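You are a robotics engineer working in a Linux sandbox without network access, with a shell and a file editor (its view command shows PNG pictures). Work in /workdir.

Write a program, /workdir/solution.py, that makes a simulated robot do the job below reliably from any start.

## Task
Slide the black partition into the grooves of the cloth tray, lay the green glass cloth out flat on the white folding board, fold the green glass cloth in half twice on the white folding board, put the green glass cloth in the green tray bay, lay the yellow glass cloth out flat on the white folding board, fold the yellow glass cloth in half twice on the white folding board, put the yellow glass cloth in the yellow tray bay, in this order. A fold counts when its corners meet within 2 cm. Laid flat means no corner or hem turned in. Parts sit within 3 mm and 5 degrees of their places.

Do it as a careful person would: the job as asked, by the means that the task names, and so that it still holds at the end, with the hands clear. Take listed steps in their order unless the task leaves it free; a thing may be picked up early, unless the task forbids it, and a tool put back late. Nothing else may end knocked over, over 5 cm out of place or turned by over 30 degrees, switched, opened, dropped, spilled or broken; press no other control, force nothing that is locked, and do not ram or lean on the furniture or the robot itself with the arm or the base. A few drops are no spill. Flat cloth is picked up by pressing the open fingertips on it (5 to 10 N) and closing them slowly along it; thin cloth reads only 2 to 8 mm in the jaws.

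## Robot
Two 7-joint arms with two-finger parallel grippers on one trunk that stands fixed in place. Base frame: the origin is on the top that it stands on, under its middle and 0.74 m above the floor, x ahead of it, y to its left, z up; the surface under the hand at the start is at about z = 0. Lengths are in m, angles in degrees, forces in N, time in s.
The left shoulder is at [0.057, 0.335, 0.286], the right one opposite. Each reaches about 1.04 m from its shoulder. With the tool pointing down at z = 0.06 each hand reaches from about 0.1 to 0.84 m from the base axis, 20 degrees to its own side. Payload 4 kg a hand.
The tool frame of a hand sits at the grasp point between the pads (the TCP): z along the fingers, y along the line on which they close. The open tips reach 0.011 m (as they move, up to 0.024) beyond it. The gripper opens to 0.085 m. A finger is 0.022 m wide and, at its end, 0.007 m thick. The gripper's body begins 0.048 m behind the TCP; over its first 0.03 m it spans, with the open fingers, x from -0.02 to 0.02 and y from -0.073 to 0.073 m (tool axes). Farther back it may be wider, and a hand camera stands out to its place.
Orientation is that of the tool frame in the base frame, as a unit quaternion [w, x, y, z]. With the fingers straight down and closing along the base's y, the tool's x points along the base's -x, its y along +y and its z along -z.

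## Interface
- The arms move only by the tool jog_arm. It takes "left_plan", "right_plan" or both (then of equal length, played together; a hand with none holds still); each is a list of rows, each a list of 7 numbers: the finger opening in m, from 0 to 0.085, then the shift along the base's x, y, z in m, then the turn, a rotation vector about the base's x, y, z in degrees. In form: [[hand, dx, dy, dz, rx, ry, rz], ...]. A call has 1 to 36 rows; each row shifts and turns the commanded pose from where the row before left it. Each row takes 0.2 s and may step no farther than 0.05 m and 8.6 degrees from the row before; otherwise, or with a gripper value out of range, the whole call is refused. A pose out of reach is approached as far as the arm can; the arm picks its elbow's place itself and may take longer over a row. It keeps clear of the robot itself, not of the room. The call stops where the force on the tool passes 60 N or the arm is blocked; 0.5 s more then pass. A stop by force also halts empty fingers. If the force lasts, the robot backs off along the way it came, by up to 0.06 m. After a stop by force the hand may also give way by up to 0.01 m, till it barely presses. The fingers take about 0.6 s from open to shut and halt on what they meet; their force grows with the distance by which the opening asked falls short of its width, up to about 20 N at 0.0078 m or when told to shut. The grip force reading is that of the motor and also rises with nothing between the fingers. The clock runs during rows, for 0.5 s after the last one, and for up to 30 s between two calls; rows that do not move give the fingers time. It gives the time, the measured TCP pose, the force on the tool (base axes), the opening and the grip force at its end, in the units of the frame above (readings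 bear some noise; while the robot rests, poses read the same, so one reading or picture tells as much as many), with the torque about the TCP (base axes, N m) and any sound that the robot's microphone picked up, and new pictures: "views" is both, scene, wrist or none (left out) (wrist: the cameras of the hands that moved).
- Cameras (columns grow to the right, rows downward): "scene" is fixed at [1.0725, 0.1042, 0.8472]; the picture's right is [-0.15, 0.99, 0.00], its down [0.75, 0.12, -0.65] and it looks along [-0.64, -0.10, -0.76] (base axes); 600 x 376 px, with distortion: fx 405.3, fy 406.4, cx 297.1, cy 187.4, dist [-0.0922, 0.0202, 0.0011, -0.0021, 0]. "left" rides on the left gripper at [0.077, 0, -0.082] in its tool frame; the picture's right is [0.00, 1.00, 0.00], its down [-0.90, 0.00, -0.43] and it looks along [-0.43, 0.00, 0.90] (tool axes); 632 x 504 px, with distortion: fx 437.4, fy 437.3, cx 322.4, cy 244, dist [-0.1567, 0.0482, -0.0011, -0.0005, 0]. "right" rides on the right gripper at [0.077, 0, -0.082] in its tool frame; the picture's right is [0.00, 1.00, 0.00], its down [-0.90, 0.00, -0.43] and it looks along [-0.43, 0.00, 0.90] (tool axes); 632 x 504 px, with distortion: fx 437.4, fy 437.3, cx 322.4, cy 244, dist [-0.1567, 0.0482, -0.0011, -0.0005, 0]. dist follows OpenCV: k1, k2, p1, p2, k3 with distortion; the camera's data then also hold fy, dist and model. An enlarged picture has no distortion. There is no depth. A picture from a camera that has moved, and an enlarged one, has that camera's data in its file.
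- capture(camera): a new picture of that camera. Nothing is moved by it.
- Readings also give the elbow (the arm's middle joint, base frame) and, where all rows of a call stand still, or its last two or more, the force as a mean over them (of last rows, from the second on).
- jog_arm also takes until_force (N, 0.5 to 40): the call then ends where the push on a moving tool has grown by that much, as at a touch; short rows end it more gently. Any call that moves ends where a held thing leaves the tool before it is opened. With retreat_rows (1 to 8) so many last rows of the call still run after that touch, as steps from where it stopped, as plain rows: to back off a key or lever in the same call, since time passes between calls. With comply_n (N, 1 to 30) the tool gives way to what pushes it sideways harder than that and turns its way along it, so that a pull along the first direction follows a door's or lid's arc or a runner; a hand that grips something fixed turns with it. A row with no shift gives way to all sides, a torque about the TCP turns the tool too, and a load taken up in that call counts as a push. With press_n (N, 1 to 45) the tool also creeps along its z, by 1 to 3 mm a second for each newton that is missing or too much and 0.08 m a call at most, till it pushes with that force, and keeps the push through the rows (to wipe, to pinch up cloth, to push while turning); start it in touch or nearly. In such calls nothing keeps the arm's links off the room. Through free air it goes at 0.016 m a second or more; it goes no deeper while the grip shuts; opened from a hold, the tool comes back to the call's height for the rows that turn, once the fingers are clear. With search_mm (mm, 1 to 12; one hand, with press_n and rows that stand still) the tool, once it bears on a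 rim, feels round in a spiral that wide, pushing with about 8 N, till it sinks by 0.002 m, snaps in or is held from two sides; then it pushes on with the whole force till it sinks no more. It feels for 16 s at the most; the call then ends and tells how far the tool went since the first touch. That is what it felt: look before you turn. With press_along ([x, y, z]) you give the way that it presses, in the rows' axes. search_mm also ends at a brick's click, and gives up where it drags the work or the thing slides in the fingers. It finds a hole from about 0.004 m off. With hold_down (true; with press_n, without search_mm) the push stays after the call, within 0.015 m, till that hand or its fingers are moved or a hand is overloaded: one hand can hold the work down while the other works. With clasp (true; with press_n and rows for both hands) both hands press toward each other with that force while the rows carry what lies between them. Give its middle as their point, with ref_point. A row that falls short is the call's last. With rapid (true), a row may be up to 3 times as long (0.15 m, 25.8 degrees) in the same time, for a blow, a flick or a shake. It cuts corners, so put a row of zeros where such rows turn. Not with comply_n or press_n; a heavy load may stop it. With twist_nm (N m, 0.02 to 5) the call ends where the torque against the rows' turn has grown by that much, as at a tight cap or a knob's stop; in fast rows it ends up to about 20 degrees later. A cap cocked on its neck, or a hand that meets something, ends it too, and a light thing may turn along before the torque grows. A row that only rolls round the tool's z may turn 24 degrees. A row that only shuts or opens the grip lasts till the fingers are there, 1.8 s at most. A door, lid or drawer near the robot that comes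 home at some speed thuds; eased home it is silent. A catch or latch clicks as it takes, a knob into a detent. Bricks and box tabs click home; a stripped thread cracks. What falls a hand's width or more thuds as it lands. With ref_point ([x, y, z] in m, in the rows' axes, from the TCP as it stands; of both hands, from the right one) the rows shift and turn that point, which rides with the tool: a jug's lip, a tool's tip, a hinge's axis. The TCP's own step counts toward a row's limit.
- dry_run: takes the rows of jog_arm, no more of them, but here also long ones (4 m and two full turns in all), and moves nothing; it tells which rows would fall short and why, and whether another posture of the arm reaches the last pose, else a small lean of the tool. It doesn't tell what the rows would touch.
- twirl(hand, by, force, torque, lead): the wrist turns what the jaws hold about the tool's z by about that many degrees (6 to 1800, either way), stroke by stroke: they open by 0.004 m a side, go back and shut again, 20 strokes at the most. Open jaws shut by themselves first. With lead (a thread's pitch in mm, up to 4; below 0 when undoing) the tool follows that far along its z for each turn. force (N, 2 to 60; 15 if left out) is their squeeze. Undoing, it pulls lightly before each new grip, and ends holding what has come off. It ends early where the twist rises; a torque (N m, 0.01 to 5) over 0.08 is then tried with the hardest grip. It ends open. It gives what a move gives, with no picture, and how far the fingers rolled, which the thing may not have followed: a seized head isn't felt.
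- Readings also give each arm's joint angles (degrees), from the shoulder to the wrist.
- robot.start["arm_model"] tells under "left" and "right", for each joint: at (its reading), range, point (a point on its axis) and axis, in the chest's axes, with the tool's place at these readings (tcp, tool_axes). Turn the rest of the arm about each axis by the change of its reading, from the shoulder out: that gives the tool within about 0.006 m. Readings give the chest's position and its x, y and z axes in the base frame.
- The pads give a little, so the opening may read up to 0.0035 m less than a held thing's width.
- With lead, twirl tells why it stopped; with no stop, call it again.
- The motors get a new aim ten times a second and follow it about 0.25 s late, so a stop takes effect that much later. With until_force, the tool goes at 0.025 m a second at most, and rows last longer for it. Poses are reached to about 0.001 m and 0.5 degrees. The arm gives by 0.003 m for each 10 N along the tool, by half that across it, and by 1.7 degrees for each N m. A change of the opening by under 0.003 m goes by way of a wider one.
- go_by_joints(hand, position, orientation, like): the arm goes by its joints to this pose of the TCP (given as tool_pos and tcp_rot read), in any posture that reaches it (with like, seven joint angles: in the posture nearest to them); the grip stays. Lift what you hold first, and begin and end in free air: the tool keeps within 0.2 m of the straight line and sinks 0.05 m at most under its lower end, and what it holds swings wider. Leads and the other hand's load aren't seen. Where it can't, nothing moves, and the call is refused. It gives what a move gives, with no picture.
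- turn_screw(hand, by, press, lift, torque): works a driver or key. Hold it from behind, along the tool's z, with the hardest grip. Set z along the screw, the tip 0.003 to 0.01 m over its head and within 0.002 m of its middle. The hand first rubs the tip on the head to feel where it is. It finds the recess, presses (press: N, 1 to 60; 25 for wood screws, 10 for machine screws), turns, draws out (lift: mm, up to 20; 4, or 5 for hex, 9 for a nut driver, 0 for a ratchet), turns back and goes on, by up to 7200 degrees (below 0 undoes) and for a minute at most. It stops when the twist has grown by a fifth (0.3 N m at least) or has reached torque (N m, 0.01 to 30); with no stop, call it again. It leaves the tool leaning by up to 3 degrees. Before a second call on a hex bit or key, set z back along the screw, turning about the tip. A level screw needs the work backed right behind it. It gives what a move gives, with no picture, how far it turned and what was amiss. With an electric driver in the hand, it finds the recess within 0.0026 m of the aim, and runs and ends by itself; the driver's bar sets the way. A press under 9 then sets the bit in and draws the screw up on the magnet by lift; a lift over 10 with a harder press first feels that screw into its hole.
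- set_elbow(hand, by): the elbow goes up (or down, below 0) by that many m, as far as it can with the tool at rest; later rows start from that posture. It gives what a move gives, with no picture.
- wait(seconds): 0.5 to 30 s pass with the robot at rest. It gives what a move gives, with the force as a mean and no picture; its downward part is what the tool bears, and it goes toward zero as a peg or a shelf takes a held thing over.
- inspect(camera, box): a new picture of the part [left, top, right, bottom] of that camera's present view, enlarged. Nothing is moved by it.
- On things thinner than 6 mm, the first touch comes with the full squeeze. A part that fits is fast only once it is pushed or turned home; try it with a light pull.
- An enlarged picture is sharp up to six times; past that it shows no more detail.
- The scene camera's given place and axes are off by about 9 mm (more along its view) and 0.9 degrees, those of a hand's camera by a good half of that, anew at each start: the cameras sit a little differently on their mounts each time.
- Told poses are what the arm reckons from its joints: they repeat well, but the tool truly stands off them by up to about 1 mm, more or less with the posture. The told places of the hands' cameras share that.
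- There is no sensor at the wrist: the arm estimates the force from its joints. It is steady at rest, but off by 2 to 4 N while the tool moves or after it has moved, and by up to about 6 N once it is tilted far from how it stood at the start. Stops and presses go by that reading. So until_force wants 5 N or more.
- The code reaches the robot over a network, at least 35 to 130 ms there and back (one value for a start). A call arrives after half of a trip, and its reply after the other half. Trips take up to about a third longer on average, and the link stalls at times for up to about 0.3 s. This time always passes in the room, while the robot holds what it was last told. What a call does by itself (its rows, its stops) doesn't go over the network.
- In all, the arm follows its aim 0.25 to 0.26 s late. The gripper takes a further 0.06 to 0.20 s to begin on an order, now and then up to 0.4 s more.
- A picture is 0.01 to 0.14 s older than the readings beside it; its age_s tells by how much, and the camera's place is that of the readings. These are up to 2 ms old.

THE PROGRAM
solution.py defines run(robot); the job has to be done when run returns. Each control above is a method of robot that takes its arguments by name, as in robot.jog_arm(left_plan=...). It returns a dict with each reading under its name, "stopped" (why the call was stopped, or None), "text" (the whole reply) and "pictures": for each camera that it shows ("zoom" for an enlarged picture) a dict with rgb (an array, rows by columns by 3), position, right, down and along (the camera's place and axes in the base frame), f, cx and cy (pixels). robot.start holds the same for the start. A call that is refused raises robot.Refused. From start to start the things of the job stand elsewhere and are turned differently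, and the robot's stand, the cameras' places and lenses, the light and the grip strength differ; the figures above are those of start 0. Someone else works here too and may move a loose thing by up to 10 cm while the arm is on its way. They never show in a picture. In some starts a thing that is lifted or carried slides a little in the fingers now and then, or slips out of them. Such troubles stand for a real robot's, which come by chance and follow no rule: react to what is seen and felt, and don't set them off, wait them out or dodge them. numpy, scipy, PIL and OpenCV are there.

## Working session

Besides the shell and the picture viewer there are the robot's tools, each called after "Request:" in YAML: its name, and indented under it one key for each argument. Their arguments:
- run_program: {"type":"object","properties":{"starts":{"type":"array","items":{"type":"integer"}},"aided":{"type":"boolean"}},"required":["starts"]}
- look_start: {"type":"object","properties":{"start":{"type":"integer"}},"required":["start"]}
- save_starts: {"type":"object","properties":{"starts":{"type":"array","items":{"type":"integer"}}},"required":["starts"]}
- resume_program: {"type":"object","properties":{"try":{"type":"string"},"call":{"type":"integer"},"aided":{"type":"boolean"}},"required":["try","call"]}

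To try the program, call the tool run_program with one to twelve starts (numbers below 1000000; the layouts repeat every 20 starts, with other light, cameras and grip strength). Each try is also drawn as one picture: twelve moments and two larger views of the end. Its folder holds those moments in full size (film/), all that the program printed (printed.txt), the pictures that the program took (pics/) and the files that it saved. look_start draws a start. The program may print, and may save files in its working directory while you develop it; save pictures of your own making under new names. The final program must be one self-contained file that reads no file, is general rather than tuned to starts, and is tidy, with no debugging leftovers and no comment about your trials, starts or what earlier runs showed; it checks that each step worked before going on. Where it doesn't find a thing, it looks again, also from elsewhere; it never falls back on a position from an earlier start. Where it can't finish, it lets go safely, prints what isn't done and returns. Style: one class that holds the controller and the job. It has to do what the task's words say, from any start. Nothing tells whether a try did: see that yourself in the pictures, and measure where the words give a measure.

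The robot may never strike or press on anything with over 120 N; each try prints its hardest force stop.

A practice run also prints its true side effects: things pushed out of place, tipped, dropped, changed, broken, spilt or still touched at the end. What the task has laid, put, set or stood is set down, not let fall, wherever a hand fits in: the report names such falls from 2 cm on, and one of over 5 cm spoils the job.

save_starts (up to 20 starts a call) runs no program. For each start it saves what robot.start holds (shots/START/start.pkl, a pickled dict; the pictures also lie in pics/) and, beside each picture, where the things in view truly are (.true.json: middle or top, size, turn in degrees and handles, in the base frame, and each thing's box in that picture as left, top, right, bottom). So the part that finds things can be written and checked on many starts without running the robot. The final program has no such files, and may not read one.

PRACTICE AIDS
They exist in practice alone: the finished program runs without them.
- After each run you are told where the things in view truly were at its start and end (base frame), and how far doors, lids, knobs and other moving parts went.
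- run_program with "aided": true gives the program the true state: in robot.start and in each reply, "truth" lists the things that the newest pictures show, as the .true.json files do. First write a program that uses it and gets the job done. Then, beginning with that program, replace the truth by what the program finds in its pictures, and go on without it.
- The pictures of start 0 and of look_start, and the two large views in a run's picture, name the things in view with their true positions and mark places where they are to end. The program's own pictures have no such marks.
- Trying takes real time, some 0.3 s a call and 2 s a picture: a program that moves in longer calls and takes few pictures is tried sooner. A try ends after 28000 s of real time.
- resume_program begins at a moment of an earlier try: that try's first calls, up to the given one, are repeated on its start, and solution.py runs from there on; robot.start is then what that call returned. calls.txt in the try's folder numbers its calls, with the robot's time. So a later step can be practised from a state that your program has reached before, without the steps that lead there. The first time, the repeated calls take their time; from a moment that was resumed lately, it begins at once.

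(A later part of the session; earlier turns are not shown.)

```bash
cd /workdir/dev && cat p2_see.py p3_part.py
```

```text
    # ---------------------------------------------------------------- pictures

    @staticmethod
    def axes(pic):
        return np.stack([pic["right"], pic["down"], pic["along"]], 1)

    @classmethod
    def remounted(cls, pic, error):
        """The picture with its told place and axes corrected by the error of the camera's mount."""
        u, _, v = np.linalg.svd(pic["told"][1])
        axes = u @ v @ Rotation.from_rotvec(error[3:]).as_matrix()
        return dict(pic, position=pic["told"][0] + u @ v @ error[:3], right=axes[:, 0], down=axes[:, 1], along=axes[:, 2])

    def calibrated(self, pic, camera):
        pic = {"fy": pic["f"], "dist": np.zeros(5), **pic, "camera": camera, "told": (pic["position"], self.axes(pic)),
               "opening": self.now.get(camera + "_opening")}
        return self.remounted(pic, self.mount[camera])

    def picture(self, camera):
        return self.calibrated(self.robot.capture(camera=camera)["pictures"][camera], camera)

    def close_up(self, frame, size):
        """An enlarged picture, by the scene camera, of a level rectangle."""
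        whole = self.calibrated(self.robot.start["pictures"]["scene"], "scene")
        pixels = np.clip(self.project(whole, self.rectangle(frame, size, 0.0)), 0, whole["rgb"].shape[1::-1])
        box = [int(v) for v in (*pixels.min(0), *pixels.max(0))]
        return self.calibrated(self.robot.inspect(camera="scene", box=box)["pictures"]["zoom"], "scene")

    def view_pose(self, hand, target, height, yaw, slant=15.0):
        """Where the hand has to be for its camera, at this height, to see the target slanting down."""
        camera = np.append(target[:2] - self.way(yaw) * height * np.tan(np.radians(slant)), height)
        upright = self.pose((0, 0, 0), yaw)
        return self.in_reach(hand, self.pose(camera - self.attitude(upright).apply(CAMERA), yaw))

    def view(self, hand, target, height, yaw, slant=15.0):
        self.grip[hand] = OPEN
        self.travel({hand: self.view_pose(hand, target, height, yaw, slant)}, rest=2)
        return self.picture(hand)

    def survey(self):
        """Pictures of the table: by the scene camera, then by the hands' cameras from several places."""
        self.park()
        yield self.picture("scene")
        for hand, spots in (("left", ((0.5, 0.15), (0.5, 0.42), (0.3, 0.2))), ("right", ((0.5, -0.2), (0.3, -0.2)))):
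            for spot in spots:
                yield self.view(hand, np.array(spot), 0.44, SIDE[hand] * 90)

    def search(self, finder, name):
        for pic in self.survey():
            found = finder(pic)
            if found is not None:
                return found
        raise RuntimeError("the %s was not found" % name)

    @classmethod
    def project(cls, pic, points):
        local = (np.asarray(points, float) - pic["position"]) @ cls.axes(pic)
        x, y = np.moveaxis(local[..., :2] / np.maximum(local[..., 2:], 1e-6), -1, 0)
        k1, k2, p1, p2, k3 = pic["dist"]
        r2 = np.minimum(x * x + y * y, 2.0)
        gain = 1 + r2 * (k1 + r2 * (k2 + r2 * k3))
        u = x * gain + 2 * p1 * x * y + p2 * (r2 + 2 * x * x)
        v = y * gain + p1 * (r2 + 2 * y * y) + 2 * p2 * x * y
        return np.stack([pic["cx"] + pic["f"] * u, pic["cy"] + pic["fy"] * v], -1).astype(np.float32)

    @staticmethod
    def unhidden(pic, pixels):
        """Which pixels lie in the picture and are not covered by the camera's own fingers."""
        u, v = pixels[..., 0], pixels[..., 1]
        rows, columns = pic["rgb"].shape[:2]
        inside = (u > 2) & (u < columns - 3) & (v > 2) & (v < rows - 3)
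        if pic["camera"] == "scene":
            return inside
        beyond_tips = v < pic["cy"] + (0.12 if pic["opening"] > 0.08 else 0.03) * pic["f"]
        return inside & (beyond_tips | (np.abs(u - pic["cx"]) < (3.9 * pic["opening"] - 0.06) * pic["f"]))

    @classmethod
    def top_view(cls, pic, box, z, cell):
        """The picture as a map of the level z (rows along x, columns along y), and which cells it shows."""
        x, y = np.meshgrid(np.arange(box[0], box[1], cell), np.arange(box[2], box[3], cell), indexing="ij")
        pixels = cls.project(pic, np.stack([x, y, np.full_like(x, z)], -1))
        return cv2.remap(pic["rgb"], pixels, None, cv2.INTER_LINEAR).astype(np.float32), cls.unhidden(pic, pixels)

    @staticmethod
    def coloured(image, colour):
        """Mask of the green or the yellow parts of an image."""
        red, green, blue = np.moveaxis(np.log(cv2.GaussianBlur(image, (0, 0), 0.8) + 8), -1, 0)
        tint = green - (red + blue) / 2
        if colour == "green":
            return (tint > 0.11) & (green > red + 0.07) & (green > blue - 0.03) & (green > 3.6)
        return (tint > 0.14) & (red > blue + 0.55) & (red > green - 0.03) & (red > 3.9)

    @classmethod
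    def rectangles(cls, mask, box, cell, clean):
        """For each patch of a map: its frame (y along the longer side), length, width and how well it fills them."""
        mask = cv2.morphologyEx(mask.astype(np.uint8), cv2.MORPH_OPEN, np.ones((int(clean / cell) | 1,) * 2))
        for contour in cv2.findContours(mask, cv2.RETR_EXTERNAL, cv2.CHAIN_APPROX_SIMPLE)[0]:
            corners = cv2.boxPoints(cv2.minAreaRect(contour))[:, ::-1] * cell + [box[0], box[2]]
            short, long = sorted((corners[1] - corners[0], corners[2] - corners[1]), key=np.linalg.norm)
            length, width = np.linalg.norm(long), np.linalg.norm(short)
            frame = np.array([*corners.mean(0), cls.wrap(cls.heading(long) - 90, 180)])
            yield frame, length, width, cv2.contourArea(contour) * cell ** 2 / max(length * width, 1e-9)

    def spot_board(self, pic):
        image, shown = self.top_view(pic, TABLE, BOARD[2], 0.004)
        white = image.min(2) * shown
        for share in (0.7, 0.8, 0.6):
            for frame, length, width, fill in self.rectangles(white > share * np.percentile(white, 96), TABLE, 0.004, 0.06):
                if 0.32 < width and length < 0.39 and fill > 0.85:
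                    return np.array([*frame[:2], self.wrap(frame[2], 90)])
        return None

    def spot_tray(self, pic):
        """The tray's frame; its x points to the green bay."""
        image, shown = self.top_view(pic, TABLE, TRAY_FLOOR, 0.003)
        labels = [[frame for frame, length, width, fill in self.rectangles(self.coloured(image, c) & shown, TABLE, 0.003, 0.009)
                   if 0.1 < width and length < 0.19 and fill > 0.82] for c in ("green", "yellow")]
        for green in labels[0]:
            for yellow in labels[1]:
                apart = green[:2] - yellow[:2]
                if abs(np.linalg.norm(apart) - 2 * BAY_OFFSET) < 0.03:
                    return np.array([*(green[:2] + yellow[:2]) / 2, self.heading(apart)])
        return None

    def dark_patches(self, pic, z):
        """Frames of the dark grey patches of the partition's size that the left hand reaches, the likeliest first."""
        image, shown = self.top_view(pic, TABLE, z, 0.002)
        red, green, blue = np.moveaxis(image + 1, -1, 0)
        table = shown & (blue > 1.2 * red)
        if not table.any():
            return []
        grey = shown & (blue / red < 0.89 * np.median((blue / red)[table])) & (blue > 0.6 * green)
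        found = []
        for darkness in (0.55, 0.85):
            dark = cv2.morphologyEx(np.uint8(grey & (blue < darkness * np.median(blue[table]))), cv2.MORPH_CLOSE, np.ones((3, 3)))
            for frame, length, width, fill in self.rectangles(dark, TABLE, 0.002, 0.006):
                known = any(np.linalg.norm(frame[:2] - other[:2]) < 0.015 for _, other in found)
                if 0.16 < length < 0.27 and width < 0.11 and fill > 0.5 and frame[0] > 0.15 and frame[1] > -0.15 and not known:
                    found.append((abs(length - PARTITION[1]) + 0.3 * abs(width - PARTITION[2]) - 0.05 * fill, frame))
        return [frame for _, frame in sorted(found, key=lambda patch: patch[0])]

    # ---------------------------------------------------------------- fitting outlines

    @staticmethod
    def contrast(pic, kind):
        """An image in which a thing of this kind is brighter than what surrounds it."""
        red, green, blue = np.moveaxis(pic["rgb"].astype(np.float32), -1, 0)
        return {"white": red, "label": green - np.minimum(red, blue), "black": -100 * np.log(blue + 30)}[kind]

    @classmethod
    def outer_edges(cls, pic, frame, size, kind):
        """The outline of a box on the table; each edge is (one end, other end, way out, kind of contrast)."""
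        edges = []
        for k in range(4):
            out = np.append(cls.way(frame[2] + 90 * k), 0)
            top, foot = cls.rectangle(frame, size, size[2]), cls.rectangle(frame, size, 0.0)
            corners = foot if size[2] > 0.01 and (pic["position"] - top[k]) @ out > 0 else top
            edges.append((corners[k], corners[(k + 1) % 4], out, kind))
        return edges

    @classmethod
    def label_edges(cls, pic, tray, size=LABEL):
        return [edge for side in (1, -1) for edge in
                cls.outer_edges(pic, (*cls.at(tray, side * BAY_OFFSET, 0), tray[2]), (*size, TRAY_FLOOR), "label")]

    @classmethod
    def edge_rays(cls, pic, edge, span):
        """Rays (in the camera's axes) to where the picture shows this edge, at most span from where it should be."""
        a, b, out, kind = edge
        spots = a + np.linspace(0.06, 0.94, 25)[:, None] * (b - a)
        offsets = np.arange(-span, span + 1e-9, 0.00025)
        pixels = cls.project(pic, spots[:, None] + offsets[:, None] * out)
        profile = cv2.remap(cls.contrast(pic, kind), pixels, None, cv2.INTER_LINEAR)
        slope = -4 * np.gradient(cv2.GaussianBlur(profile, (0, 0), 2.5, sigmaY=0.01), axis=1)
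        shown = cls.unhidden(pic, pixels)
        peak, row = (slope * shown).argmax(1), np.arange(len(spots))
        k = np.clip(peak, 4, len(offsets) - 5)
        good = (k == peak) & (slope[row, k] > 5) & shown[row, k - 4] & shown[row, k + 4]
        before, top, after = (slope[row, k + d] for d in (-1, 0, 1))
        found = offsets[k] + 0.000125 * (before - after) / np.minimum(before - 2 * top + after, -1e-9)
        return ((spots + found[:, None] * out)[good] - pic["position"]) @ cls.axes(pic)

    @classmethod
    def fit(cls, model, guess, spread, spans):
        """Fits numbers so that the edges lie on the pictures; model(numbers) lists (picture, edges).

        Gives the numbers and the share of the expected edge points that agree with them."""
        numbers = guess = np.array(guess, float)

        def misses(x):
            rows = []
            for (pic, edges), found in zip(model(x), rays):
                for (a, b, _, _), ray in zip(edges, found):
                    normal = cls.unit(np.cross(a - pic["position"], b - a))
                    rows.append(ray @ cls.axes(pic).T @ normal / 0.0004)
            return np.concatenate(rows + [2 * (x - guess) / spread])

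        for span in spans:
            rays = [[cls.edge_rays(pic, edge, span) for edge in edges] for pic, edges in model(numbers)]
            result = least_squares(misses, numbers, x_scale=spread, loss="cauchy" if span < 0.01 else "soft_l1", max_nfev=25)
            numbers = result.x
        expected = sum(cls.unhidden(pic, cls.project(pic, a + np.linspace(0.06, 0.94, 25)[:, None] * (b - a))).sum()
                       for pic, edges in model(numbers) for a, b, _, _ in edges)
        return numbers, np.sum(np.abs(result.fun[:-len(guess)]) < 3) / max(expected, 20)

    def fit_tray(self, pic, guess):
        """The tray's frame, if the picture shows it near this guess."""
        frame, share = self.fit(lambda x: [(pic, self.label_edges(pic, x) + self.outer_edges(pic, x, TRAY, "white"))],
                                guess, np.array([0.05, 0.05, 10]), (0.012, 0.005, 0.002))
        return frame if share > 0.35 else None

    def follow_tray(self):
        """Checks with the scene camera that the tray is where it was measured, and finds it anew if it is not."""
        frame = self.fit_tray(self.close_up(self.tray, (0.5, 0.3)), self.tray)
        if frame is None:
            guess = self.spot_tray(self.picture("scene"))
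            if guess is None and any(self.load.values()):
                return
            guess = self.search(self.spot_tray, "cloth tray") if guess is None else guess
            frame = self.fit_tray(self.close_up(guess, (0.5, 0.3)), guess)
            frame = guess if frame is None else frame
        if np.linalg.norm(frame[:2] - self.tray[:2]) > 0.004 or abs(frame[2] - self.tray[2]) > 1.5:
            self.tray = frame

    def table_edge(self, pic):
        """The board's x at which the table ends; None where the picture shows no end within reach."""
        xs = np.arange(BOARD[0] / 2 + 0.012, BOARD[0] / 2 + 0.12, 0.001)
        pixels = self.project(pic, [[self.at(self.board, x, y, 0.0) for x in xs] for y in np.linspace(-0.14, 0.14, 29)])
        strip = np.log(cv2.remap(pic["rgb"], pixels, None, cv2.INTER_LINEAR) + 8.0)
        hue = np.ma.median(np.ma.array(strip[..., 2] - strip[..., 0], mask=~self.unhidden(pic, pixels)), axis=0)
        change = np.ma.filled(np.abs(hue[6:] - hue[:-6]), 0)
        return xs[change.argmax() + 3] if change.max() > 0.2 else None

    def calibrate(self):
        """Finds the board, the tray and the table's far edge, and from several views the errors of the camera mounts."""
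        board, tray = self.search(self.spot_board, "folding board"), self.search(self.spot_tray, "cloth tray")
        of_board = [self.view(hand, self.at(board, x, SIDE[hand] * y), height, SIDE[hand] * yaw) for hand in ("right", "left")
                    for x, y, height, yaw in ((-0.02, 0.1, 0.4, 90), (-0.04, -0.02, 0.36, 10), (-0.07, 0.16, 0.27, 10),
                                              (-0.12, 0.13, 0.26, 180), (-0.12, -0.05, 0.3, 180))]
        of_tray = [self.view("left", self.at(tray, x, y), height, yaw, 13)
                   for x, y, height, yaw in ((0.06, 0.04, 0.3, 180), (-0.04, -0.04, 0.3, 180), (0, 0.02, 0.4, 90))]

        def by_hands(x):
            seen = [self.remounted(p, x[:6] if p["camera"] == "left" else x[6:12]) for p in of_board + of_tray]
            return ([(p, self.outer_edges(p, x[12:15], (*x[18:20], BOARD[2]), "white")) for p in seen[:len(of_board)]]
                    + [(p, self.label_edges(p, x[15:18], x[20:22])) for p in seen[len(of_board):]])

        def by_scene(x):
            p = self.remounted(overview, x)
            return [(p, self.outer_edges(p, self.board, BOARD, "white") + self.label_edges(p, self.tray)
                     + self.outer_edges(p, self.tray, TRAY, "white"))]

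        guess = [*np.zeros(12), *self.refine(board, of_board, self.spot_board),
                 *self.refine(tray, of_tray, self.spot_tray), *BOARD[:2], *LABEL]
        spread = np.array(([0.004] * 3 + [0.008] * 3) * 2 + [0.05, 0.05, 10] * 2 + [0.003] * 4)
        x, share = self.fit(by_hands, guess, spread, (0.02, 0.01, 0.004, 0.002))
        if share < 0.75:
            return False
        self.mount["left"], self.mount["right"], self.board, self.tray = x[:6], x[6:12], x[12:15], x[15:18]
        ends = [x for x in (self.table_edge(self.remounted(p, self.mount[p["camera"]])) for p in of_board) if x is not None]
        self.edge = np.median(ends) if len(ends) > 1 else None
        self.park()
        overview = self.close_up((*(self.board[:2] * 0.62 + self.tray[:2] * 0.38), self.board[2]), (0.46, 0.7))
        spotted = self.spot_board(self.remounted(overview, np.zeros(6)))
        shift = np.zeros(2) if spotted is None else self.board[:2] - spotted[:2]
        guess = np.append(np.append(shift, 0) @ overview["told"][1], np.zeros(3))
        self.mount["scene"], share = self.fit(by_scene, guess, np.full(6, 0.02), (0.012, 0.006, 0.003))
        return share > 0.4

    @staticmethod
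    def refine(frame, pictures, finder):
        """The middle one of the frames that these closer pictures give, if they give any."""
        return np.median([found for found in map(finder, pictures) if found is not None] or [frame], axis=0)

    # ---------------------------------------------------------------- the partition

    @classmethod
    def plate_edges(cls, pic, centre, turn):
        """The partition's outline as this picture shows it; turn gives its axes (thickness, length, height)."""
        normal, along, up = turn.as_matrix().T
        facing = np.sign((pic["position"] - centre) @ normal) * normal * PARTITION[0] / 2
        edges = []
        for out, reach, run in ((up, 2, along), (-up, 2, along), (along, 1, up), (-along, 1, up)):
            middle = centre + out * PARTITION[reach] / 2
            middle = middle - facing * np.sign((pic["position"] - middle) @ out)
            half = run * PARTITION[3 - reach] / 2
            edges.append((middle - half, middle + half, out, "black"))
        return edges

    def fit_plate(self, pictures, frame, z, standing):
        """The partition near this frame and height: its frame, how far it is tilted from lying flat, and how well it fits."""
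        def model(x):
            turn = Rotation.from_euler("yxz", [x[4], x[5], x[2]], degrees=True)
            return [(pic, self.plate_edges(pic, x[[0, 1, 3]], turn)) for pic in pictures]

        spread = np.array([0.03, 0.03, 10, *((1e-5, 1e-3, 1e-3) if standing else (0.01, 20, 5))])
        x, share = self.fit(model, [*frame, z, 0 if standing else 90, 0], spread, (0.02, 0.008, 0.003))
        return SimpleNamespace(frame=x[:3], tilt=np.hypot(x[4] - 90, x[5]), standing=standing, share=share)

    def face_views(self, frame):
        """Two pictures of the partition's face."""
        yaw = min(self.yaws("left", frame[2]), key=lambda y: abs(y - 170))
        return [self.view("left", self.at(frame, 0, y), 0.26, yaw, slant) for y, slant in ((0.03, 28), (-0.03, 20))]

    def measure_plate(self, guess):
        """The partition, standing or lying, if closer views show it near this frame."""
        views, plates = self.face_views(guess), []
        for z, standing in ((PARTITION[2] / 2 + min(self.walls_round(guess), TRAY_FLOOR), True), (0.008, False)):
            near = [frame for pic in views for frame in self.dark_patches(pic, z) if np.linalg.norm(frame[:2] - guess[:2]) < 0.06]
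            plates.append(self.fit_plate(views, (near + [guess])[0], z, standing))
        best = max(plates, key=lambda plate: plate.share + 0.1 * plate.standing)
        return best if best.share > (0.6 if best.standing else 0.85) or self.in_grooves(best) else None

    def find_partition(self):
        """Looks for the partition at the board's near edge, then all over the table."""
        def finder(pic):
            return next(filter(None, map(self.measure_plate, self.dark_patches(pic, PARTITION[2] / 3)[:2])), None)

        return finder(self.view("left", self.at(self.board, -BOARD[0] / 2, 0), 0.38, 180, 17)) or self.search(finder, "partition")

    def still_stands(self, pic, frame):
        """Whether the picture shows the partition's top edge where it was measured."""
        across = np.linspace(-0.004, 0.004, 17)
        strip = [[self.at(frame, x, y, PARTITION[2]) for x in across] for y in np.linspace(-0.05, 0.05, 60)]
        profile = np.median(cv2.remap(pic["rgb"].astype(np.float32), self.project(pic, strip), None, cv2.INTER_LINEAR), axis=0)
        return np.abs(profile[3:] - profile[:-3]).sum(1).max() > 14

    def walls_round(self, frame):
        """The height of the tray's walls if this place lies within them."""
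        return TRAY[2] if np.all(np.abs(self.within(self.tray, frame)) < np.array(TRAY[:2]) / 2) else 0.0

    def close_on_plate(self, centre):
        """Shuts the left hand on the partition's top edge and notes how it sits in the tool frame."""
        self.set_grip(["left"], 0.0, 4)
        tool = self.where("left")
        self.load["left"] = SimpleNamespace(cloth=False, centre=self.attitude(tool).inv().apply(centre - tool[:3]) * [1, 0, 1],
                                            turn=FINGERS_DOWN.inv() * Rotation.from_euler("z", -90, degrees=True))
        return self.holds("left")

    def take_standing(self, frame):
        """Draws the standing partition up out of its stand."""
        yaw = min(self.yaws("left", frame[2] + 90), key=lambda y: abs(y - 90))
        self.grip["left"] = 0.05
        return (self.travel({"left": self.pose(self.at(frame, 0.03, 0, 0.12), yaw)}, rest=2)
                and self.still_stands(self.picture("left"), frame)
                and self.move({"left": [self.pose(self.at(frame, 0, 0, 0.092), yaw)]}, rest=1)
                and self.move({"left": [self.pose(self.at(frame, 0, 0, 0.053), yaw)]}, until_force=8)
                and self.close_on_plate(self.at(frame, 0, 0, PARTITION[2] / 2))
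                and self.lift(["left"], 0.032 + self.walls_round(frame), step=0.012))

    def take_lying(self, plate):
        """Picks the lying partition up by its long edges and hands it to the left hand; a tilted one is first laid flat."""
        yaw = min(self.yaws("right", plate.frame[2] + 90), key=lambda y: abs(y + 90))
        place, self.grip["right"] = plate.frame[:2] - 0.06 * self.way(yaw), 0.074
        above, down = (self.by_tips("right", np.append(place, z), yaw, way=self.way(yaw)) for z in (0.04 + self.walls_round(plate.frame), -0.005))
        if not self.travel({"right": above}):
            return False
        self.move({"right": [down]}, step=0.005, until_force=6)
        self.lift(["right"], 0.0035 - GIVE * min(self.force("right")[2], 0))
        self.set_grip(["right"], 0.0, 3)
        self.load["right"] = SimpleNamespace(cloth=False)
        if not (0.04 < self.now["right_opening"] < 0.064 and self.lift(["right"], 0.025 + self.walls_round(plate.frame), step=0.012)):
            return False
        if plate.tilt > 8 or self.now["right_opening"] < 0.055:
            self.move({"right": [self.pose(self.at(self.board, 0, 0.06, self.where("right")[2]), self.board[2] - 90)]}, step=0.03)
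            return False
        centre, sideways = self.at(self.board, 0, 0, 0.065), self.way(self.board[2] + 90)
        giving, taking = self.pose(centre, self.board[2], 45 * sideways), self.pose(centre, self.board[2] + 180, -45 * sideways)
        giving[:3] -= self.attitude(giving).apply([-0.06, 0, self.tip_length(PARTITION[2]) - PARTITION[0] / 2])
        self.grip["left"] = 0.04
        if not (self.move({"right": [giving]}, step=0.03) and self.travel({"left": self.backed(taking, 0.075)})
                and self.holds("right") and self.move({"left": [self.backed(taking, 0.023)]}, until_force=10)
                and self.close_on_plate(centre)):
            return False
        self.set_grip(["right"], OPEN)
        self.load["right"] = None
        self.move({"right": [self.backed(giving, 0.06)]}, step=0.02)
        self.park()
        return self.move({"left": [self.pose(centre + 0.025 * UP, self.board[2] + 180)]}, step=0.02)

    def backed(self, pose, by):
        """This pose, drawn back along the fingers."""
        return pose - np.append(by * self.attitude(pose).apply(UP), np.zeros(3))

    def check_hold(self):
        """Shows the held partition to the right camera and notes how it sits in the fingers now."""
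        hold = self.load["left"]
        if not self.move({"left": [self.pose(self.at(self.board, 0.0, 0.03, 0.095), self.board[2] + 90)]}, step=0.035):
            return False
        tool, attitude = self.where("left"), self.attitude(self.where("left"))
        centre, turn = tool[:3] + attitude.apply(hold.centre), attitude * hold.turn
        self.grip["right"] = OPEN
        watch = self.pose((0, 0, 0), self.board[2] - 5, 28 * self.way(self.board[2]))
        watch[:3] = self.at(self.board, -0.26, 0.0, 0.25) - self.attitude(watch).apply(CAMERA)
        self.travel({"right": watch}, rest=2)
        pic = self.picture("right")
        self.park()

        def slid(x):
            along, up = turn.apply([0, 1, 0]), attitude.apply(-UP)
            return centre + x[0] * along + x[1] * up, turn * Rotation.from_euler("x", x[2], degrees=True)

        x, share = self.fit(lambda x: [(pic, self.plate_edges(pic, *slid(x)))], np.zeros(3),
                            np.array([0.02, 0.02, 15]), (0.02, 0.008, 0.003))
        if share > 0.4 and (np.hypot(*x[:2]) > 0.002 or abs(x[2]) > 1):
            hold.centre, hold.turn = attitude.inv().apply(slid(x)[0] - tool[:3]), attitude.inv() * slid(x)[1]
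        return self.holds("left")

    def over_grooves(self, bottom, shift=0.0):
        """The pose of the left hand that holds the partition in line with the grooves, its lower edge at this height."""
        frame, hold = np.array([*self.tray[:2], self.wrap(self.tray[2], 180)]), self.load["left"]
        attitude = Rotation.from_euler("z", frame[2], degrees=True) * hold.turn.inv()
        return self.as_pose(self.at(frame, 0, shift, bottom + PARTITION[2] / 2) - attitude.apply(hold.centre), attitude, 90)

    def slide_in(self, shift):
        """Lowers the held partition into the grooves; tells whether it went home."""
        self.follow_tray()
        self.lift(["left"], 0.02)
        if not self.move({"left": [self.over_grooves(TRAY[2] + 0.015)]}, step=0.035, rest=2):
            return False
        tray = self.fit_tray(self.picture("left"), self.tray)
        if tray is None or not self.holds("left"):
            return False
        if np.linalg.norm(tray[:2] - self.tray[:2]) > 0.0015 or abs(tray[2] - self.tray[2]) > 0.6:
            self.tray = tray
        self.move({"left": [self.over_grooves(TRAY[2] + 0.004, shift)]}, step=0.02, rest=1)
        self.move({"left": [self.over_grooves(TRAY_FLOOR - 0.003, shift)]}, step=0.005, until_force=10)
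        short = self.where("left")[2] - self.over_grooves(TRAY_FLOOR)[2]
        if short > 0.008 and self.holds("left"):
            self.lift(["left"], TRAY[2] + 0.02 - short, step=0.015)
        return short <= 0.008

    def in_grooves(self, plate):
        return (plate.standing and plate.share > 0.3 and np.linalg.norm(plate.frame[:2] - self.tray[:2]) < 0.004
                and abs(self.wrap(plate.frame[2] - self.tray[2], 180)) < 3)

    def sits_in_grooves(self):
        return self.in_grooves(self.fit_plate(self.face_views(self.tray), self.tray, TRAY_FLOOR + PARTITION[2] / 2, True))

    def fit_partition(self):
        """One go at bringing the partition from wherever it is into the grooves; tells whether it is seen sitting there."""
        plate = self.find_partition()
        if self.in_grooves(plate):
            return True
        if plate.standing and not self.walls_round(plate.frame):
            self.stand = plate.frame
        if not (self.take_standing(plate.frame) if plate.standing else self.take_lying(plate)):
            return False
        for shift in (0.0, 0.0015, -0.0015, 0.0):
            if not self.check_hold():
                break
            if self.slide_in(shift):
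                self.let_go(["left"], 0.03)
                if self.sits_in_grooves():
                    return True
                self.park()
                self.follow_tray()
                return self.sits_in_grooves()
        return False

    def set_plate_down(self, hand):
        """Lowers the partition, if this hand still has it, onto the board and lets go."""
        if self.holds(hand):
            here = self.where(hand)
            self.move({hand: [self.pose(self.at(self.board, 0, 0.03, max(here[2], 0.06)), here[3])]}, step=0.03)
            self.lift([hand], -self.where(hand)[2], step=0.005, until_force=6)
            self.lift([hand], 0.001)
        self.let_go([hand], min(self.now[hand + "_opening"] + 0.025, OPEN))
```

```bash
cd /workdir/dev && cat p4_clothsee.py p5_clothmove.py
```

```text
    # ---------------------------------------------------------------- seeing a cloth

    def surface(self, xy):
        """Height of the board or the table at this place."""
        return BOARD[2] if np.all(np.abs(self.within(self.board, xy)) < np.array(BOARD[:2]) / 2) else 0.0

    @staticmethod
    def filled(polygon, box, cell, shape):
        """The cells of a map that this polygon covers."""
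        return cv2.fillPoly(np.zeros(shape, np.uint8), [np.int32(np.round((np.array(polygon) - [box[0], box[2]])[:, ::-1] / cell))], 1) > 0

    def cloth_map(self, pic, colour, box, z, cell):
        """Maps of where the picture shows this cloth, and of where it could show it; the tray is left out."""
        image, shown = self.top_view(pic, box, z, cell)
        shown &= ~self.filled(self.rectangle(self.tray, TRAY), box, cell, shown.shape)
        return self.coloured(image, colour) & shown, shown

    def outline(self, pic, colour, z=BOARD[2] + 0.0015):
        """The cloth's outline, counterclockwise with a point every millimetre; None where it is not seen."""
        cell = 0.001
        mask = self.cloth_map(pic, colour, TABLE, z, cell)[0].astype(np.uint8)
        mask = cv2.morphologyEx(mask, cv2.MORPH_OPEN, cv2.getStructuringElement(cv2.MORPH_CROSS, (3, 3)))
        contour = max(cv2.findContours(mask, cv2.RETR_EXTERNAL, cv2.CHAIN_APPROX_NONE)[0], key=cv2.contourArea, default=None)
        if contour is None or cv2.contourArea(contour) * cell ** 2 < 0.003:
            return None
        ring = gaussian_filter1d(contour[:, 0, ::-1] * cell + [TABLE[0], TABLE[2]], 1.0, axis=0, mode="wrap")
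        ring = ring if cv2.contourArea(ring.astype(np.float32), True) > 0 else ring[::-1]
        ring = np.vstack([ring, ring[:1]])
        run = np.append(0, np.cumsum(np.linalg.norm(np.diff(ring, axis=0), axis=1)))
        return np.stack([np.interp(np.arange(0, run[-1], 0.001), run, c) for c in ring.T], 1)

    @staticmethod
    def cross(a, b):
        return a[..., 0] * b[..., 1] - a[..., 1] * b[..., 0]

    @classmethod
    def straight_run(cls, points, slack):
        """How many of these points keep near a straight line."""
        for count in range(12, len(points), 3):
            if np.abs(cls.cross(points[:count] - points[0], cls.unit(points[count] - points[0]))).max() > slack + 0.02 * count / 1000:
                return count - 3
        return len(points)

    @classmethod
    def corners(cls, ring):
        """The outline's corners: tip, the way in, both legs (ways and straight lengths), angle and bluntness."""
        ahead, behind = np.roll(ring, -12, 0) - ring, np.roll(ring, 12, 0) - ring
        angles = np.degrees(np.arctan2(cls.cross(ahead, behind), np.sum(ahead * behind, 1))) % 360
        found = []
        for k in np.flatnonzero((angles < 140) & (angles == minimum_filter1d(angles, 21, mode="wrap"))):
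            sides = [ring[(k + sense * np.arange(3, min(320, len(ring) // 2))) % len(ring)] for sense in (1, -1)]
            lengths = np.array([cls.straight_run(side, 0.0015) for side in sides])
            ends = [side[:min(length, 30)] for side, length in zip(sides, lengths)]
            legs = np.array([cls.unit(end[len(end) // 2:].mean(0) - end[:len(end) // 2].mean(0)) for end in ends])
            if cls.cross(*legs) < 0.2:
                continue
            tip = ends[0].mean(0) + legs[0] * cls.cross(ends[1].mean(0) - ends[0].mean(0), legs[1]) / cls.cross(*legs)
            found.append(SimpleNamespace(tip=tip, inward=cls.unit(legs.sum(0)), legs=legs, lengths=(lengths + 3) / 1000, index=k,
                                         angle=np.degrees(np.arccos(legs[0] @ legs[1])), blunt=np.linalg.norm(ring - tip, axis=1).min()))
        for corner in found:
            corner.merit = (np.exp(-((corner.angle - 88) / 20) ** 2) * np.exp(-(max(corner.blunt - 0.002, 0) / 0.002) ** 2)
                            * np.sqrt(min(corner.lengths.min(), 0.06) / 0.06))
        return sorted(found, key=lambda corner: -corner.merit)

    @classmethod
    def quad(cls, ring):
        """For a four-sided outline: where its sides meet (counterclockwise), and how far the cloth falls short of each place."""
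        box = cv2.boxPoints(cv2.minAreaRect(ring.astype(np.float32)))
        tips = []
        for k in np.sort([np.linalg.norm(ring - corner, axis=1).argmin() for corner in box]):
            sides = [ring[(k + sense * np.arange(18, 60)) % len(ring)] for sense in (1, -1)]
            legs = [cls.unit(side[21:].mean(0) - side[:21].mean(0)) for side in sides]
            tips.append(sides[0].mean(0) + legs[0] * cls.cross(sides[1].mean(0) - sides[0].mean(0), legs[1]) / max(cls.cross(*legs), 0.5))
        return np.array(tips), np.array([np.linalg.norm(ring - tip, axis=1).min() for tip in tips])

    @staticmethod
    def cover(ring):
        """The share of a whole cloth's area that lies within this outline."""
        return cv2.contourArea(ring.astype(np.float32)) / CLOTH ** 2

    def in_view(self, pic, points, margin=0.006):
        """Which of these places the picture shows together with their surroundings."""
        around = np.asarray(points)[:, None] + margin * np.array([[1, 0], [0, 1], [-1, 0], [0, -1]])
        return self.unhidden(pic, self.project(pic, np.concatenate([around, np.full_like(around[..., :1], BOARD[2])], -1))).all(1)

    def relief(self, pic, corner):
        """How unevenly the cloth is lit just inside a corner; a single flat layer is lit evenly."""
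        steps = np.arange(0.005, 0.05, 0.002)
        patch = corner.tip + steps[:, None, None] * corner.legs[0] + steps[:, None] * corner.legs[1]
        green = self.sample(pic, patch, BOARD[2] + 0.0015)[..., 1]
        return cv2.GaussianBlur(np.log(green + 5), (0, 0), 1.2).std()

    def sample(self, pic, places, z):
        """The picture's colours at a grid of level places."""
        pixels = self.project(pic, np.concatenate([places, np.full_like(places[..., :1], z)], -1))
        return cv2.remap(pic["rgb"], pixels, None, cv2.INTER_LINEAR).astype(np.float32)

    def sight(self, pic, colour, centre):
        """What a picture shows of the cloth near this place: its outline, its corners, and whether that is all of it."""
        ring = self.outline(pic, colour, self.surface(centre) + 0.0015)
        if ring is None:
            return None
        corners = [c for c in self.corners(ring) if self.in_view(pic, [c.tip], 0.012)[0]]
        for corner in corners:
            corner.relief = self.relief(pic, corner)
        return SimpleNamespace(colour=colour, ring=ring, centre=(ring.min(0) + ring.max(0)) / 2, cover=self.cover(ring),
                               corners=corners, whole=self.in_view(pic, ring).all())

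    def find_cloth(self, colour):
        """Looks at the whole cloth with a hand's camera."""
        ring, seen = self.outline(self.picture("scene"), colour), None
        for _ in range(4):
            if ring is None:
                ring = self.search(lambda pic: self.outline(pic, colour), colour + " cloth")
            near = (ring.min(0) + ring.max(0)) / 2
            if seen is None and np.abs(self.within(self.board, near)).max() < 0.1:
                near = self.board[:2]
            on_board = self.within(self.board, near)[1] > -BOARD[1] / 2
            hand, height, slant = ("left", 0.5, 21) if on_board else ("right", 0.38, 17)
            seen = self.sight(self.view(hand, near, height, SIDE[hand] * 5, slant), colour, near)
            if seen and seen.whole:
                break
            ring = seen.ring if seen else None
        if seen is None:
            raise RuntimeError("the %s cloth was not found" % colour)
        return seen

    def overlook(self, colour):
        """Looks at the cloth on the board with the scene camera, while a hand may be holding it."""
        self.park()
        return self.sight(self.close_up(self.board, (0.42, 0.46)), colour, self.board[:2]) or SimpleNamespace(corners=[])

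    def agreement(self, hand, place, seen):
        """The share of the surroundings of this place that the hand's camera shows as they were seen before."""
        box = (place[0] - 0.06, place[0] + 0.06, place[1] - 0.06, place[1] + 0.06)
        mask, shown = self.cloth_map(self.picture(hand), seen.colour, box, self.surface(place) + 0.0015, 0.002)
        expected = self.filled(seen.ring, box, 0.002, mask.shape) & shown
        return (mask & expected).sum() / max((mask | expected).sum(), 1)

    def lopsidedness(self, hand, colour, inward):
        """By how much the cloth reaches farther to one side of the ridge that this hand holds than to the other."""
        tips, pic = self.tips(hand)[:2], self.picture(hand)
        out = np.arange(-0.15, 0.1505, 0.001)
        lines = tips + np.linspace(0.012, 0.028, 9)[:, None, None] * inward + out[:, None] * self.way(self.heading(inward) + 90)
        on_cloth = out[self.coloured(self.sample(pic, lines, BOARD[2] + 0.002), colour).mean(0) > 0.5]
        return abs(on_cloth.min() + on_cloth.max()) if len(on_cloth) else CLOTH

    # ---------------------------------------------------------------- handling a cloth

    def spot(self, hand, place, way, stay=True, then=0.0):
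        """A place at which a hand closes along this way, with a yaw that leaves room for a turn by so much.

        With stay, the finger to which the way points stays where it lands and the other comes to it."""
        options = self.wrap(self.heading(way) - 90, 180) + 180 * np.arange(-2, 3)
        yaw = min(options, key=lambda option: max(abs(SIDE[hand] * y - 145) for y in (option, option + then)))
        return SimpleNamespace(place=place, yaw=yaw, stay=self.unit(way) * stay)

    def lean_at(self, hand, spot):
        """How far the hand has to lean to reach this spot with both fingertips."""
        return np.hypot(*self.by_tips(hand, np.append(spot.place, 0.005), spot.yaw, way=self.way(spot.yaw))[4:])

    def has_room(self, hand, spot, opening=BITE):
        """Whether the hand reaches this spot and its fingers, so far open, come down clear of the tray and the stand."""
        span = spot.place + np.linspace(-1, 1, 7)[:, None] * (opening / 2 + 0.015) * self.way(spot.yaw + 90)
        gaps = [(np.abs(self.within(frame, span)) - np.array(size[:2]) / 2).max(1).min()
                for frame, size in ((self.tray, TRAY), (self.stand, STAND)) if frame is not None]
        return self.lean_at(hand, spot) < 28 and min(gaps) > 0.016 and spot.place[0] > 0.17 and SIDE[hand] * spot.place[1] > -0.22

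    def splay(self, places):
        """For hands at these places, the leans that keep their wrists and cameras apart."""
        middle = np.mean(list(places.values()), 0)
        return {h: self.unit(middle - place) * np.clip(320 * (0.1 - np.linalg.norm(middle - place)), 0, 16) for h, place in places.items()}

    def touching(self, spots):
        """The poses in which the fingertips nearly touch at these spots."""
        leans = self.splay({h: spot.place for h, spot in spots.items()})
        if len(spots) == 2 and spots["left"].place[1] - spots["right"].place[1] < 0.1:
            near = min(spots, key=lambda h: spots[h].place[0])
            way = self.way(spots[near].yaw)
            leans[near] = max(np.linalg.norm(leans[near]), 12) * way * np.sign(way @ (spots[near].place - self.shoulder[near][:2]))
        return {h: self.by_tips(h, np.append(spot.place, self.surface(spot.place) + 0.004), spot.yaw, leans[h], self.way(spot.yaw))
                for h, spot in spots.items()}

    def land(self, spots, opening, seen):
        """Brings the fingertips down to their spots, unless the cloth turns out not to lie as it was seen."""
        self.grip.update({h: opening for h in spots})
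        down = self.touching(spots)
        return (self.travel({h: pose + [0, 0, 0.055, 0, 0, 0] for h, pose in down.items()}, height=0.1, rest=2)
                and all(self.agreement(h, spot.place, seen) > 0.5 for h, spot in spots.items())
                and (self.move({h: [pose] for h, pose in down.items()}, step=0.025) or not self.now["stopped"]))

    def press(self, drifts, openings, force=6.0, turn=0.0):
        """Presses the fingertips down, then takes the jaws through these openings while each hand drifts and turns so far."""
        rows = len(openings)
        self.jog({h: [[self.grip[h]] + [0] * 6] * 4 + [[width, *np.divide(drift, rows), 0, 0, 0, turn / rows] for width in openings]
                  for h, drift in drifts.items()}, press_n=force)
        for h in drifts:
            self.grip[h], self.pressed[h] = openings[-1], force

    def pinch(self, spots, seen, opening=BITE):
        """Pinches cloth up: gathers it to a ridge while pressing, eases off, and shuts on the ridge."""
        if not (all(self.has_room(h, spot, opening) for h, spot in spots.items()) and self.land(spots, opening, seen)):
            return False
        gathered = 0.016
        self.press({h: spot.stay * (opening - gathered) / 2 for h, spot in spots.items()}, [(opening + gathered) / 2, gathered])
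        self.lift(spots, 0.0016)
        self.set_grip(spots, 0.0, 1)
        for h, spot in spots.items():
            self.load[h] = SimpleNamespace(cloth=True, opening=opening, stay=spot.stay @ self.way(spot.yaw + 90))
        self.lift(spots, 0.02, step=0.01)
        return all(self.now[h + "_opening"] > 0.00155 for h in spots)

    def inward(self, hand):
        """The way from a pinching hand to the finger that stayed; nothing if both moved."""
        return self.load[hand].stay * self.way(self.where(hand)[3] + 90)

    def put_down(self, hands=HANDS):
        """Sets pinched cloth down and opens the fingers while they press, which draws the ridge flat again.

        The fingers come down slanting inward, so that the loose tip is wiped outward and not under."""
        hands = [h for h in hands if self.load[h]]
        if not hands:
            return
        if max(self.tips(h)[2] for h in hands) > 0.06:
            if not any(self.holds(h) for h in hands):
                return self.let_go(hands, 0.03)
            self.carry([self.together(hands, self.at(self.board, -0.05, 0), 0.035)], step=0.025)
        inward = {h: self.inward(h) for h in hands}
        spots = {h: SimpleNamespace(place=self.tips(h)[:2] + self.sweep * inward[h], yaw=self.where(h)[3]) for h in hands}
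        self.move({h: [pose] for h, pose in self.touching(spots).items()}, step=0.012)
        opening = max(self.load[h].opening for h in hands) + 0.004
        self.press({h: -inward[h] * (opening / 2 + self.sweep + self.overdraw) for h in hands}, np.linspace(0, opening, 5)[1:])
        self.load.update({h: None for h in hands})
        self.lift(hands, 0.06)

    def together(self, hands, middle, z, turn=0.0, tilt=(0.0, 0.0), wider=0.0):
        """Poses that take the hands as one: the middle of their fingertips to this place, turned about it and tilted."""
        centre = np.mean([self.tips(h)[:2] for h in hands], 0)
        arms = {h: self.tips(h)[:2] - centre for h in hands}
        places = {h: middle + self.way(self.heading(arm) + turn) * (np.linalg.norm(arm) + wider / 2) for h, arm in arms.items()}
        leans = self.splay(places)
        return {h: self.by_tips(h, np.append(places[h], z), self.where(h)[3] + turn, leans[h] + tilt) for h in hands}

    def carry(self, stations, **options):
        """Takes the hands through these stations; tells whether they still hold the cloth."""
        self.move({h: [station[h] for station in stations] for h in stations[0]}, **options)
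        return all(self.holds(h) for h in stations[0])

    def hang(self, hands, place, z, turn=0.0):
        """Lifts the cloth off and brings it over this place."""
        start = np.mean([self.tips(h)[:2] for h in hands], 0)
        return self.carry([self.together(hands, start + (place - start) * gone, z * high, turn * gone)
                           for gone, high in ((0.1, 0.5), (0.3, 0.9), (0.65, 1), (1, 1))], step=0.035, rest=1)

    def drape(self, hands, end, z, tilt=0.0):
        """Trails the hanging cloth down until the fingertips are at this place and height."""
        start = np.mean([self.tips(h) for h in hands], 0)
        back = self.unit(start[:2] - end)
        return self.carry([self.together(hands, start[:2] + (end - start[:2]) * gone, z + (start[2] - z) * high, 0, back * tilt * gone)
                           for gone, high in ((0.27, 0.8), (0.55, 0.54), (0.82, 0.23), (1, 0))], step=0.025)

    def draw_over_edge(self, hands, length, end, z, tilt=0.0):
        """Lets the end of the hanging cloth down past the table's far edge and draws the cloth back over it.

        The edge wipes the trailing corners straight. The fingertips end at this (x, y) of the board."""
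        if self.edge is None:
            return self.drape(hands, self.at(self.board, *end), z, tilt)
        start = self.within(self.board, np.mean([self.tips(h) for h in hands], 0))
        beyond = self.edge + 0.025 + 0.12 * length
        path = [(beyond, length + 0.03), (beyond, 0.6 * length), (self.edge - 0.25 * length, 0.4 * length),
                (self.edge - 0.7 * length, max(0.22 * length, z)), (end[0], z)]
        return self.carry([self.together(hands, self.at(self.board, x, np.interp(x, (end[0], beyond), (end[1], start[1]))), height,
                                         tilt=tilt * self.way(self.board[2])) for x, height in path], step=0.028)
```

```bash
cd /workdir/dev && cat p6_flat.py
```

```text
    # ---------------------------------------------------------------- laying a cloth flat

    def corner_spot(self, hand, corner, then=0.0):
        """A pinch along a corner's diagonal, with both fingers on the cloth; a little askew where the hand then reaches better."""
        ways = {skew: self.way(self.heading(corner.inward) + skew) for skew in (0, 10, -10, 20, -20)}
        spots = {skew: self.spot(hand, corner.tip + 0.018 * corner.inward + BITE / 2 * way, way, then=then) for skew, way in ways.items()}
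        return spots[min(spots, key=lambda skew: max(self.lean_at(hand, spots[skew]), 12) + 0.5 * abs(skew))]

    def hem_spot(self, hand, seen, corner, leg, along, inset=0.012, **options):
        """A pinch along one of a corner's hems, so far from its tip."""
        ends = seen.ring[(corner.index + (1, -1)[leg] * (int(1000 * along) + np.array([-20, 20]))) % len(seen.ring)]
        way = self.unit(ends[1] - ends[0])
        return self.spot(hand, ends.mean(0) + inset * self.way(self.heading(way) + (90, -90)[leg]), way, **options)

    @staticmethod
    def lies_free(corner):
        """Whether a corner is a square one with long, straight hems, as a single layer has them."""
        return corner.merit > 0.4 and corner.lengths.min() > 0.08

    def grasp_spot(self, hand, seen, corner):
        """A corner that lies free is taken along its diagonal, any other by its longer hem."""
        then = self.wrap(self.board[2] - self.heading(corner.inward))
        if self.lies_free(corner) or corner.lengths.max() < 0.045:
            return self.corner_spot(hand, corner, then)
        return self.hem_spot(hand, seen, corner, int(corner.lengths.argmax()), 0.043, then=then)

    def trail(self, hand):
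        """Hangs the cloth from one hand and draws it out across the board, toward the robot."""
        side, yaw = SIDE[hand], self.where(hand)[3]
        goals = yaw + self.wrap(self.board[2] - self.heading(self.inward(hand))) + 360 * np.arange(-1, 2)
        goal = side * np.clip(min(side * goals, key=lambda y: abs(y - 180)), 60, 270)
        return (self.hang([hand], self.at(self.board, 0.12, -0.045 - side * 0.03), 0.36, goal - yaw)
                and self.draw_over_edge([hand], 0.33, (-0.145, -0.03 + side * 0.07), 0.032))

    def hang_across(self, x, y, z, span=0.0):
        """Hangs the cloth from both hands, side by side and at least this far apart, over this place of the board."""
        apart, top = (self.tips("left") - self.tips("right"))[:2], self.at(self.board, x, y)
        held = self.hang(HANDS, top, z, self.wrap(self.board[2] + 90 - self.heading(apart)))
        if held and span > np.linalg.norm(apart) + 0.002:
            held = self.carry([self.together(HANDS, top, z, wider=min(span - np.linalg.norm(apart), 0.06))], step=0.005, until_force=6)
        return held

    def lay_by_corners(self, sense):
        """Lays the cloth, held at two neighbouring corners, on the middle of the board; sense is the way it is drawn along x."""
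        if sense < 0 and self.hang_across(0.1, 0, 0.26, 0.18):
            self.draw_over_edge(HANDS, 0.23, (-0.078, 0), 0.032)
        if sense > 0 and self.hang_across(-0.2, 0, 0.26, 0.18):
            self.drape(HANDS, self.at(self.board, 0.09, 0), 0.032)
        self.put_down()

    def hem_odds(self, seen, a, b):
        """How likely it is that these corners of the outline are the two ends of one of the cloth's hems."""
        hem = b.tip - a.tip
        if not (0.215 < np.linalg.norm(hem) < 0.3 and min(a.legs[0] @ self.unit(hem), -b.legs[1] @ self.unit(hem)) > 0.88):
            return 0.0
        along = (b.index - a.index) % len(seen.ring) / 1000
        return 1 / (1 + np.exp(47 * abs(along - CLOTH) + 13 * (a.relief + b.relief) - 0.8 * np.log(a.merit * b.merit) - 4.3))

    def lay_by_pair(self, seen, skip):
        """Takes the two best neighbouring corners and lays the cloth out by them; tells whether there were any."""
        options = []
        for a, b in itertools.permutations([c for c in seen.corners if c.merit > 0.1], 2):
            odds = self.hem_odds(seen, a, b)
            for sense, ends in ((-1, (a, b)), (1, (b, a))):
                turn = self.wrap(self.board[2] + sense * 90 - self.heading(b.tip - a.tip))
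                if odds > np.interp(seen.cover, (0.42, 0.56, 0.75), (1, 0.3, 0.02)) and abs(turn) < 110:
                    spots = {h: self.corner_spot(h, c, turn) for h, c in zip(HANDS, ends)}
                    if all(self.has_room(h, spot) for h, spot in spots.items()):
                        options.append((odds - abs(turn) / 900 - 0.1 * (sense > 0), sense, spots))
        if not options:
            return False
        options.sort(key=lambda option: -option[0])
        _, sense, spots = options[skip % min(len(options), 3)]
        if self.pinch(spots, seen):
            self.lay_by_corners(sense)
        self.put_down()
        return True

    def can_join(self, holder, spot):
        """Whether the other hand can pinch at this spot without the arms crossing."""
        ahead, aside = self.within((*self.tips(holder)[:2], self.board[2]), spot.place)
        return self.has_room(OTHER[holder], spot) and SIDE[holder] * aside < 0.3 * abs(ahead)

    def lay_with_neighbour(self, holder, seen, single):
        """Lays the cloth out by the held corner and by a free one whose hem runs to it; tells whether there was one.

        Unless that corner is known to be a single layer, it is taken by this hem, clear of what may lie on it."""
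        free = OTHER[holder]
        for corner in seen.corners:
            back = self.tips(holder)[:2] - corner.tip
            leg = int(np.argmax(corner.legs @ back))
            likely = corner.merit > 0.2 if single else corner.merit > 0.55 and corner.lengths.min() > 0.055
            if likely and 0.16 < np.linalg.norm(back) < 0.265 and corner.legs[leg] @ self.unit(back) > 0.88:
                then = self.wrap(self.board[2] + SIDE[holder] * 90 - self.heading(back))
                spot = self.corner_spot(free, corner, then) if single else self.hem_spot(free, seen, corner, leg, 0.043, then=then)
                if self.can_join(holder, spot):
                    if self.pinch({free: spot}, seen):
                        self.lay_by_corners(-1)
                    return True
        return False

    def open_out(self, holder, seen, tail, least):
        """Takes a hem near the trailing corner as well and doubles the cloth askew, which lays a neighbour of the held corner bare.

        Tells whether a hem of at least this length lay free for that."""
        free, side, back = OTHER[holder], SIDE[holder], self.tips(holder)[:2] - tail.tip
        for leg in np.argsort(-side * tail.legs @ self.way(self.board[2] + 90)):
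            spot = self.hem_spot(free, seen, tail, leg, np.clip(tail.lengths[leg] - 0.035, 0.07, 0.1), stay=False, then=-side * 90)
            if (np.linalg.norm(back) > 0.265 and tail.merit > 0.3 and tail.lengths[leg] > least
                    and tail.legs[leg] @ self.unit(back) < 0.89 and self.can_join(holder, spot)):
                if (self.pinch({free: spot}, seen) and self.hang_across(-0.15, side * 0.015, 0.26)
                        and self.drape(HANDS, self.at(self.board, 0.125, side * 0.015), 0.032)):
                    self.put_down([free])
                    self.lay_with_neighbour(holder, self.overlook(seen.colour), True)
                return True
        return False

    def first_grasp(self, seen, skip):
        """A hand and a spot at which to take the cloth up: by a corner, or else by its edge."""
        hands = HANDS if self.within(self.board, seen.centre)[1] > 0.03 else HANDS[::-1]
        options = [[(h, self.grasp_spot(h, seen, corner)) for h in hands] for corner in seen.corners]
        for point in sorted(seen.ring[::40], key=lambda p: np.linalg.norm(p - self.board[:2])):
            inward = self.unit(seen.centre - point)
            options.append([(h, self.spot(h, point + 0.044 * inward, inward)) for h in hands])
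        options = [fit[0] for fit in ([grasp for grasp in option if self.has_room(*grasp)] for option in options) if fit]
        if not options:
            raise RuntimeError("the %s cloth lies out of reach" % seen.colour)
        return options[skip % len(options)]

    def unfurl(self, seen, skip):
        """Trails the cloth by one corner after another until the other hand finds a hem by which to open it out."""
        hand, spot = self.first_grasp(seen, skip)
        for least in (0.1, 0.085, 0.05):
            if not (self.pinch({hand: spot}, seen) and self.trail(hand)):
                break
            held, seen = self.tips(hand)[:2], self.overlook(seen.colour)
            if not seen.corners:
                break
            tail = max(seen.corners, key=lambda c: (c.merit + 0.05) * np.exp(np.linalg.norm(c.tip - held) / 0.03))
            if self.lay_with_neighbour(hand, seen, False) or self.open_out(hand, seen, tail, least):
                break
            self.put_down()
            if self.has_room(OTHER[hand], self.grasp_spot(OTHER[hand], seen, tail)):
                hand = OTHER[hand]
            spot = self.grasp_spot(hand, seen, tail)
        self.put_down()

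    def square(self, seen):
        """The quad's corners (far right, far left, near left, near right), how far each is blunted, and the sides."""
        tips, short = self.quad(seen.ring)
        first = int(np.argmax(self.within(self.board, tips) @ [1, -1]))
        tips, short = np.roll(tips, -first, 0), np.roll(short, -first)
        return tips, short, np.linalg.norm(np.roll(tips, -1, 0) - tips, axis=1)

    def sharpness(self, seen):
        """The merits of the four corners of a cloth that lies nearly open; nothing for one that is turned in."""
        tips, short, _ = self.square(seen)
        return [max([c.merit for c in seen.corners if np.linalg.norm(c.tip - tip) < 0.014 and gap < 0.009], default=0.0)
                for tip, gap in zip(tips, short)]

    def drag(self, seen, sense):
        """Pulls the cloth a little way by its far or its near corners, which draws out wrinkles and sets it straight."""
        tips = self.square(seen)[0]
        x = sense * (0.112 + max(sense * self.within(self.board, tips.mean(0))[0] + 0.018, 0.0))
        spots = {h: SimpleNamespace(place=tips[k] + 0.035 * self.unit(tips.mean(0) - tips[k]), yaw=SIDE[h] * 90)
                 for h, k in zip(HANDS, (1, 0) if sense > 0 else (2, 3))}
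        if all(self.has_room(h, spot, 0.0) for h, spot in spots.items()) and self.land(spots, 0.0, seen):
            self.press({h: self.at(self.board, x, SIDE[h] * 0.1135) - spot.place for h, spot in spots.items()}, [0.0] * 8, 5)
            self.lift(HANDS, 0.04)

    def lay_flat(self, colour):
        """Works on the cloth until it lies flat on the board; gives what was seen of it last."""
        drags = unfurled = stuck = 0
        before = None
        for _ in range(16):
            seen = self.find_cloth(colour)
            tips, short, sides = self.square(seen)
            local = self.within(self.board, tips)
            unchanged = before is not None and abs(seen.cover - before.cover) < 0.04 and np.linalg.norm(seen.centre - before.centre) < 0.03
            stuck, before = stuck + 1 if unchanged and not drags else 0, seen
            if seen.cover > 0.82 and sides.min() > 0.2:
                clean = min(self.sharpness(seen)) > 0.2 and np.abs(local).max() < 0.17
                slack = max(CLOTH - sides.min(), (1 - seen.cover) * CLOTH)
                if clean and slack < (0.01 if drags < 2 else 0.015):
                    return seen
                if drags < 2 and short.max() < 0.011 and sides.min() > 0.235 and (slack > 0.01 or not drags):
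                    far_slack = sides[2] - sides[0]
                    self.drag(seen, np.sign(far_slack) if abs(far_slack) > 0.006 and not drags else -1 if local[:, 0].mean() > 0 else 1)
                    drags += 1
                    continue
            drags = 0
            if not self.lay_by_pair(seen, stuck // 2):
                self.unfurl(seen, unfurled // 2)
                unfurled += 1
        raise RuntimeError("the %s cloth could not be laid flat" % colour)
```

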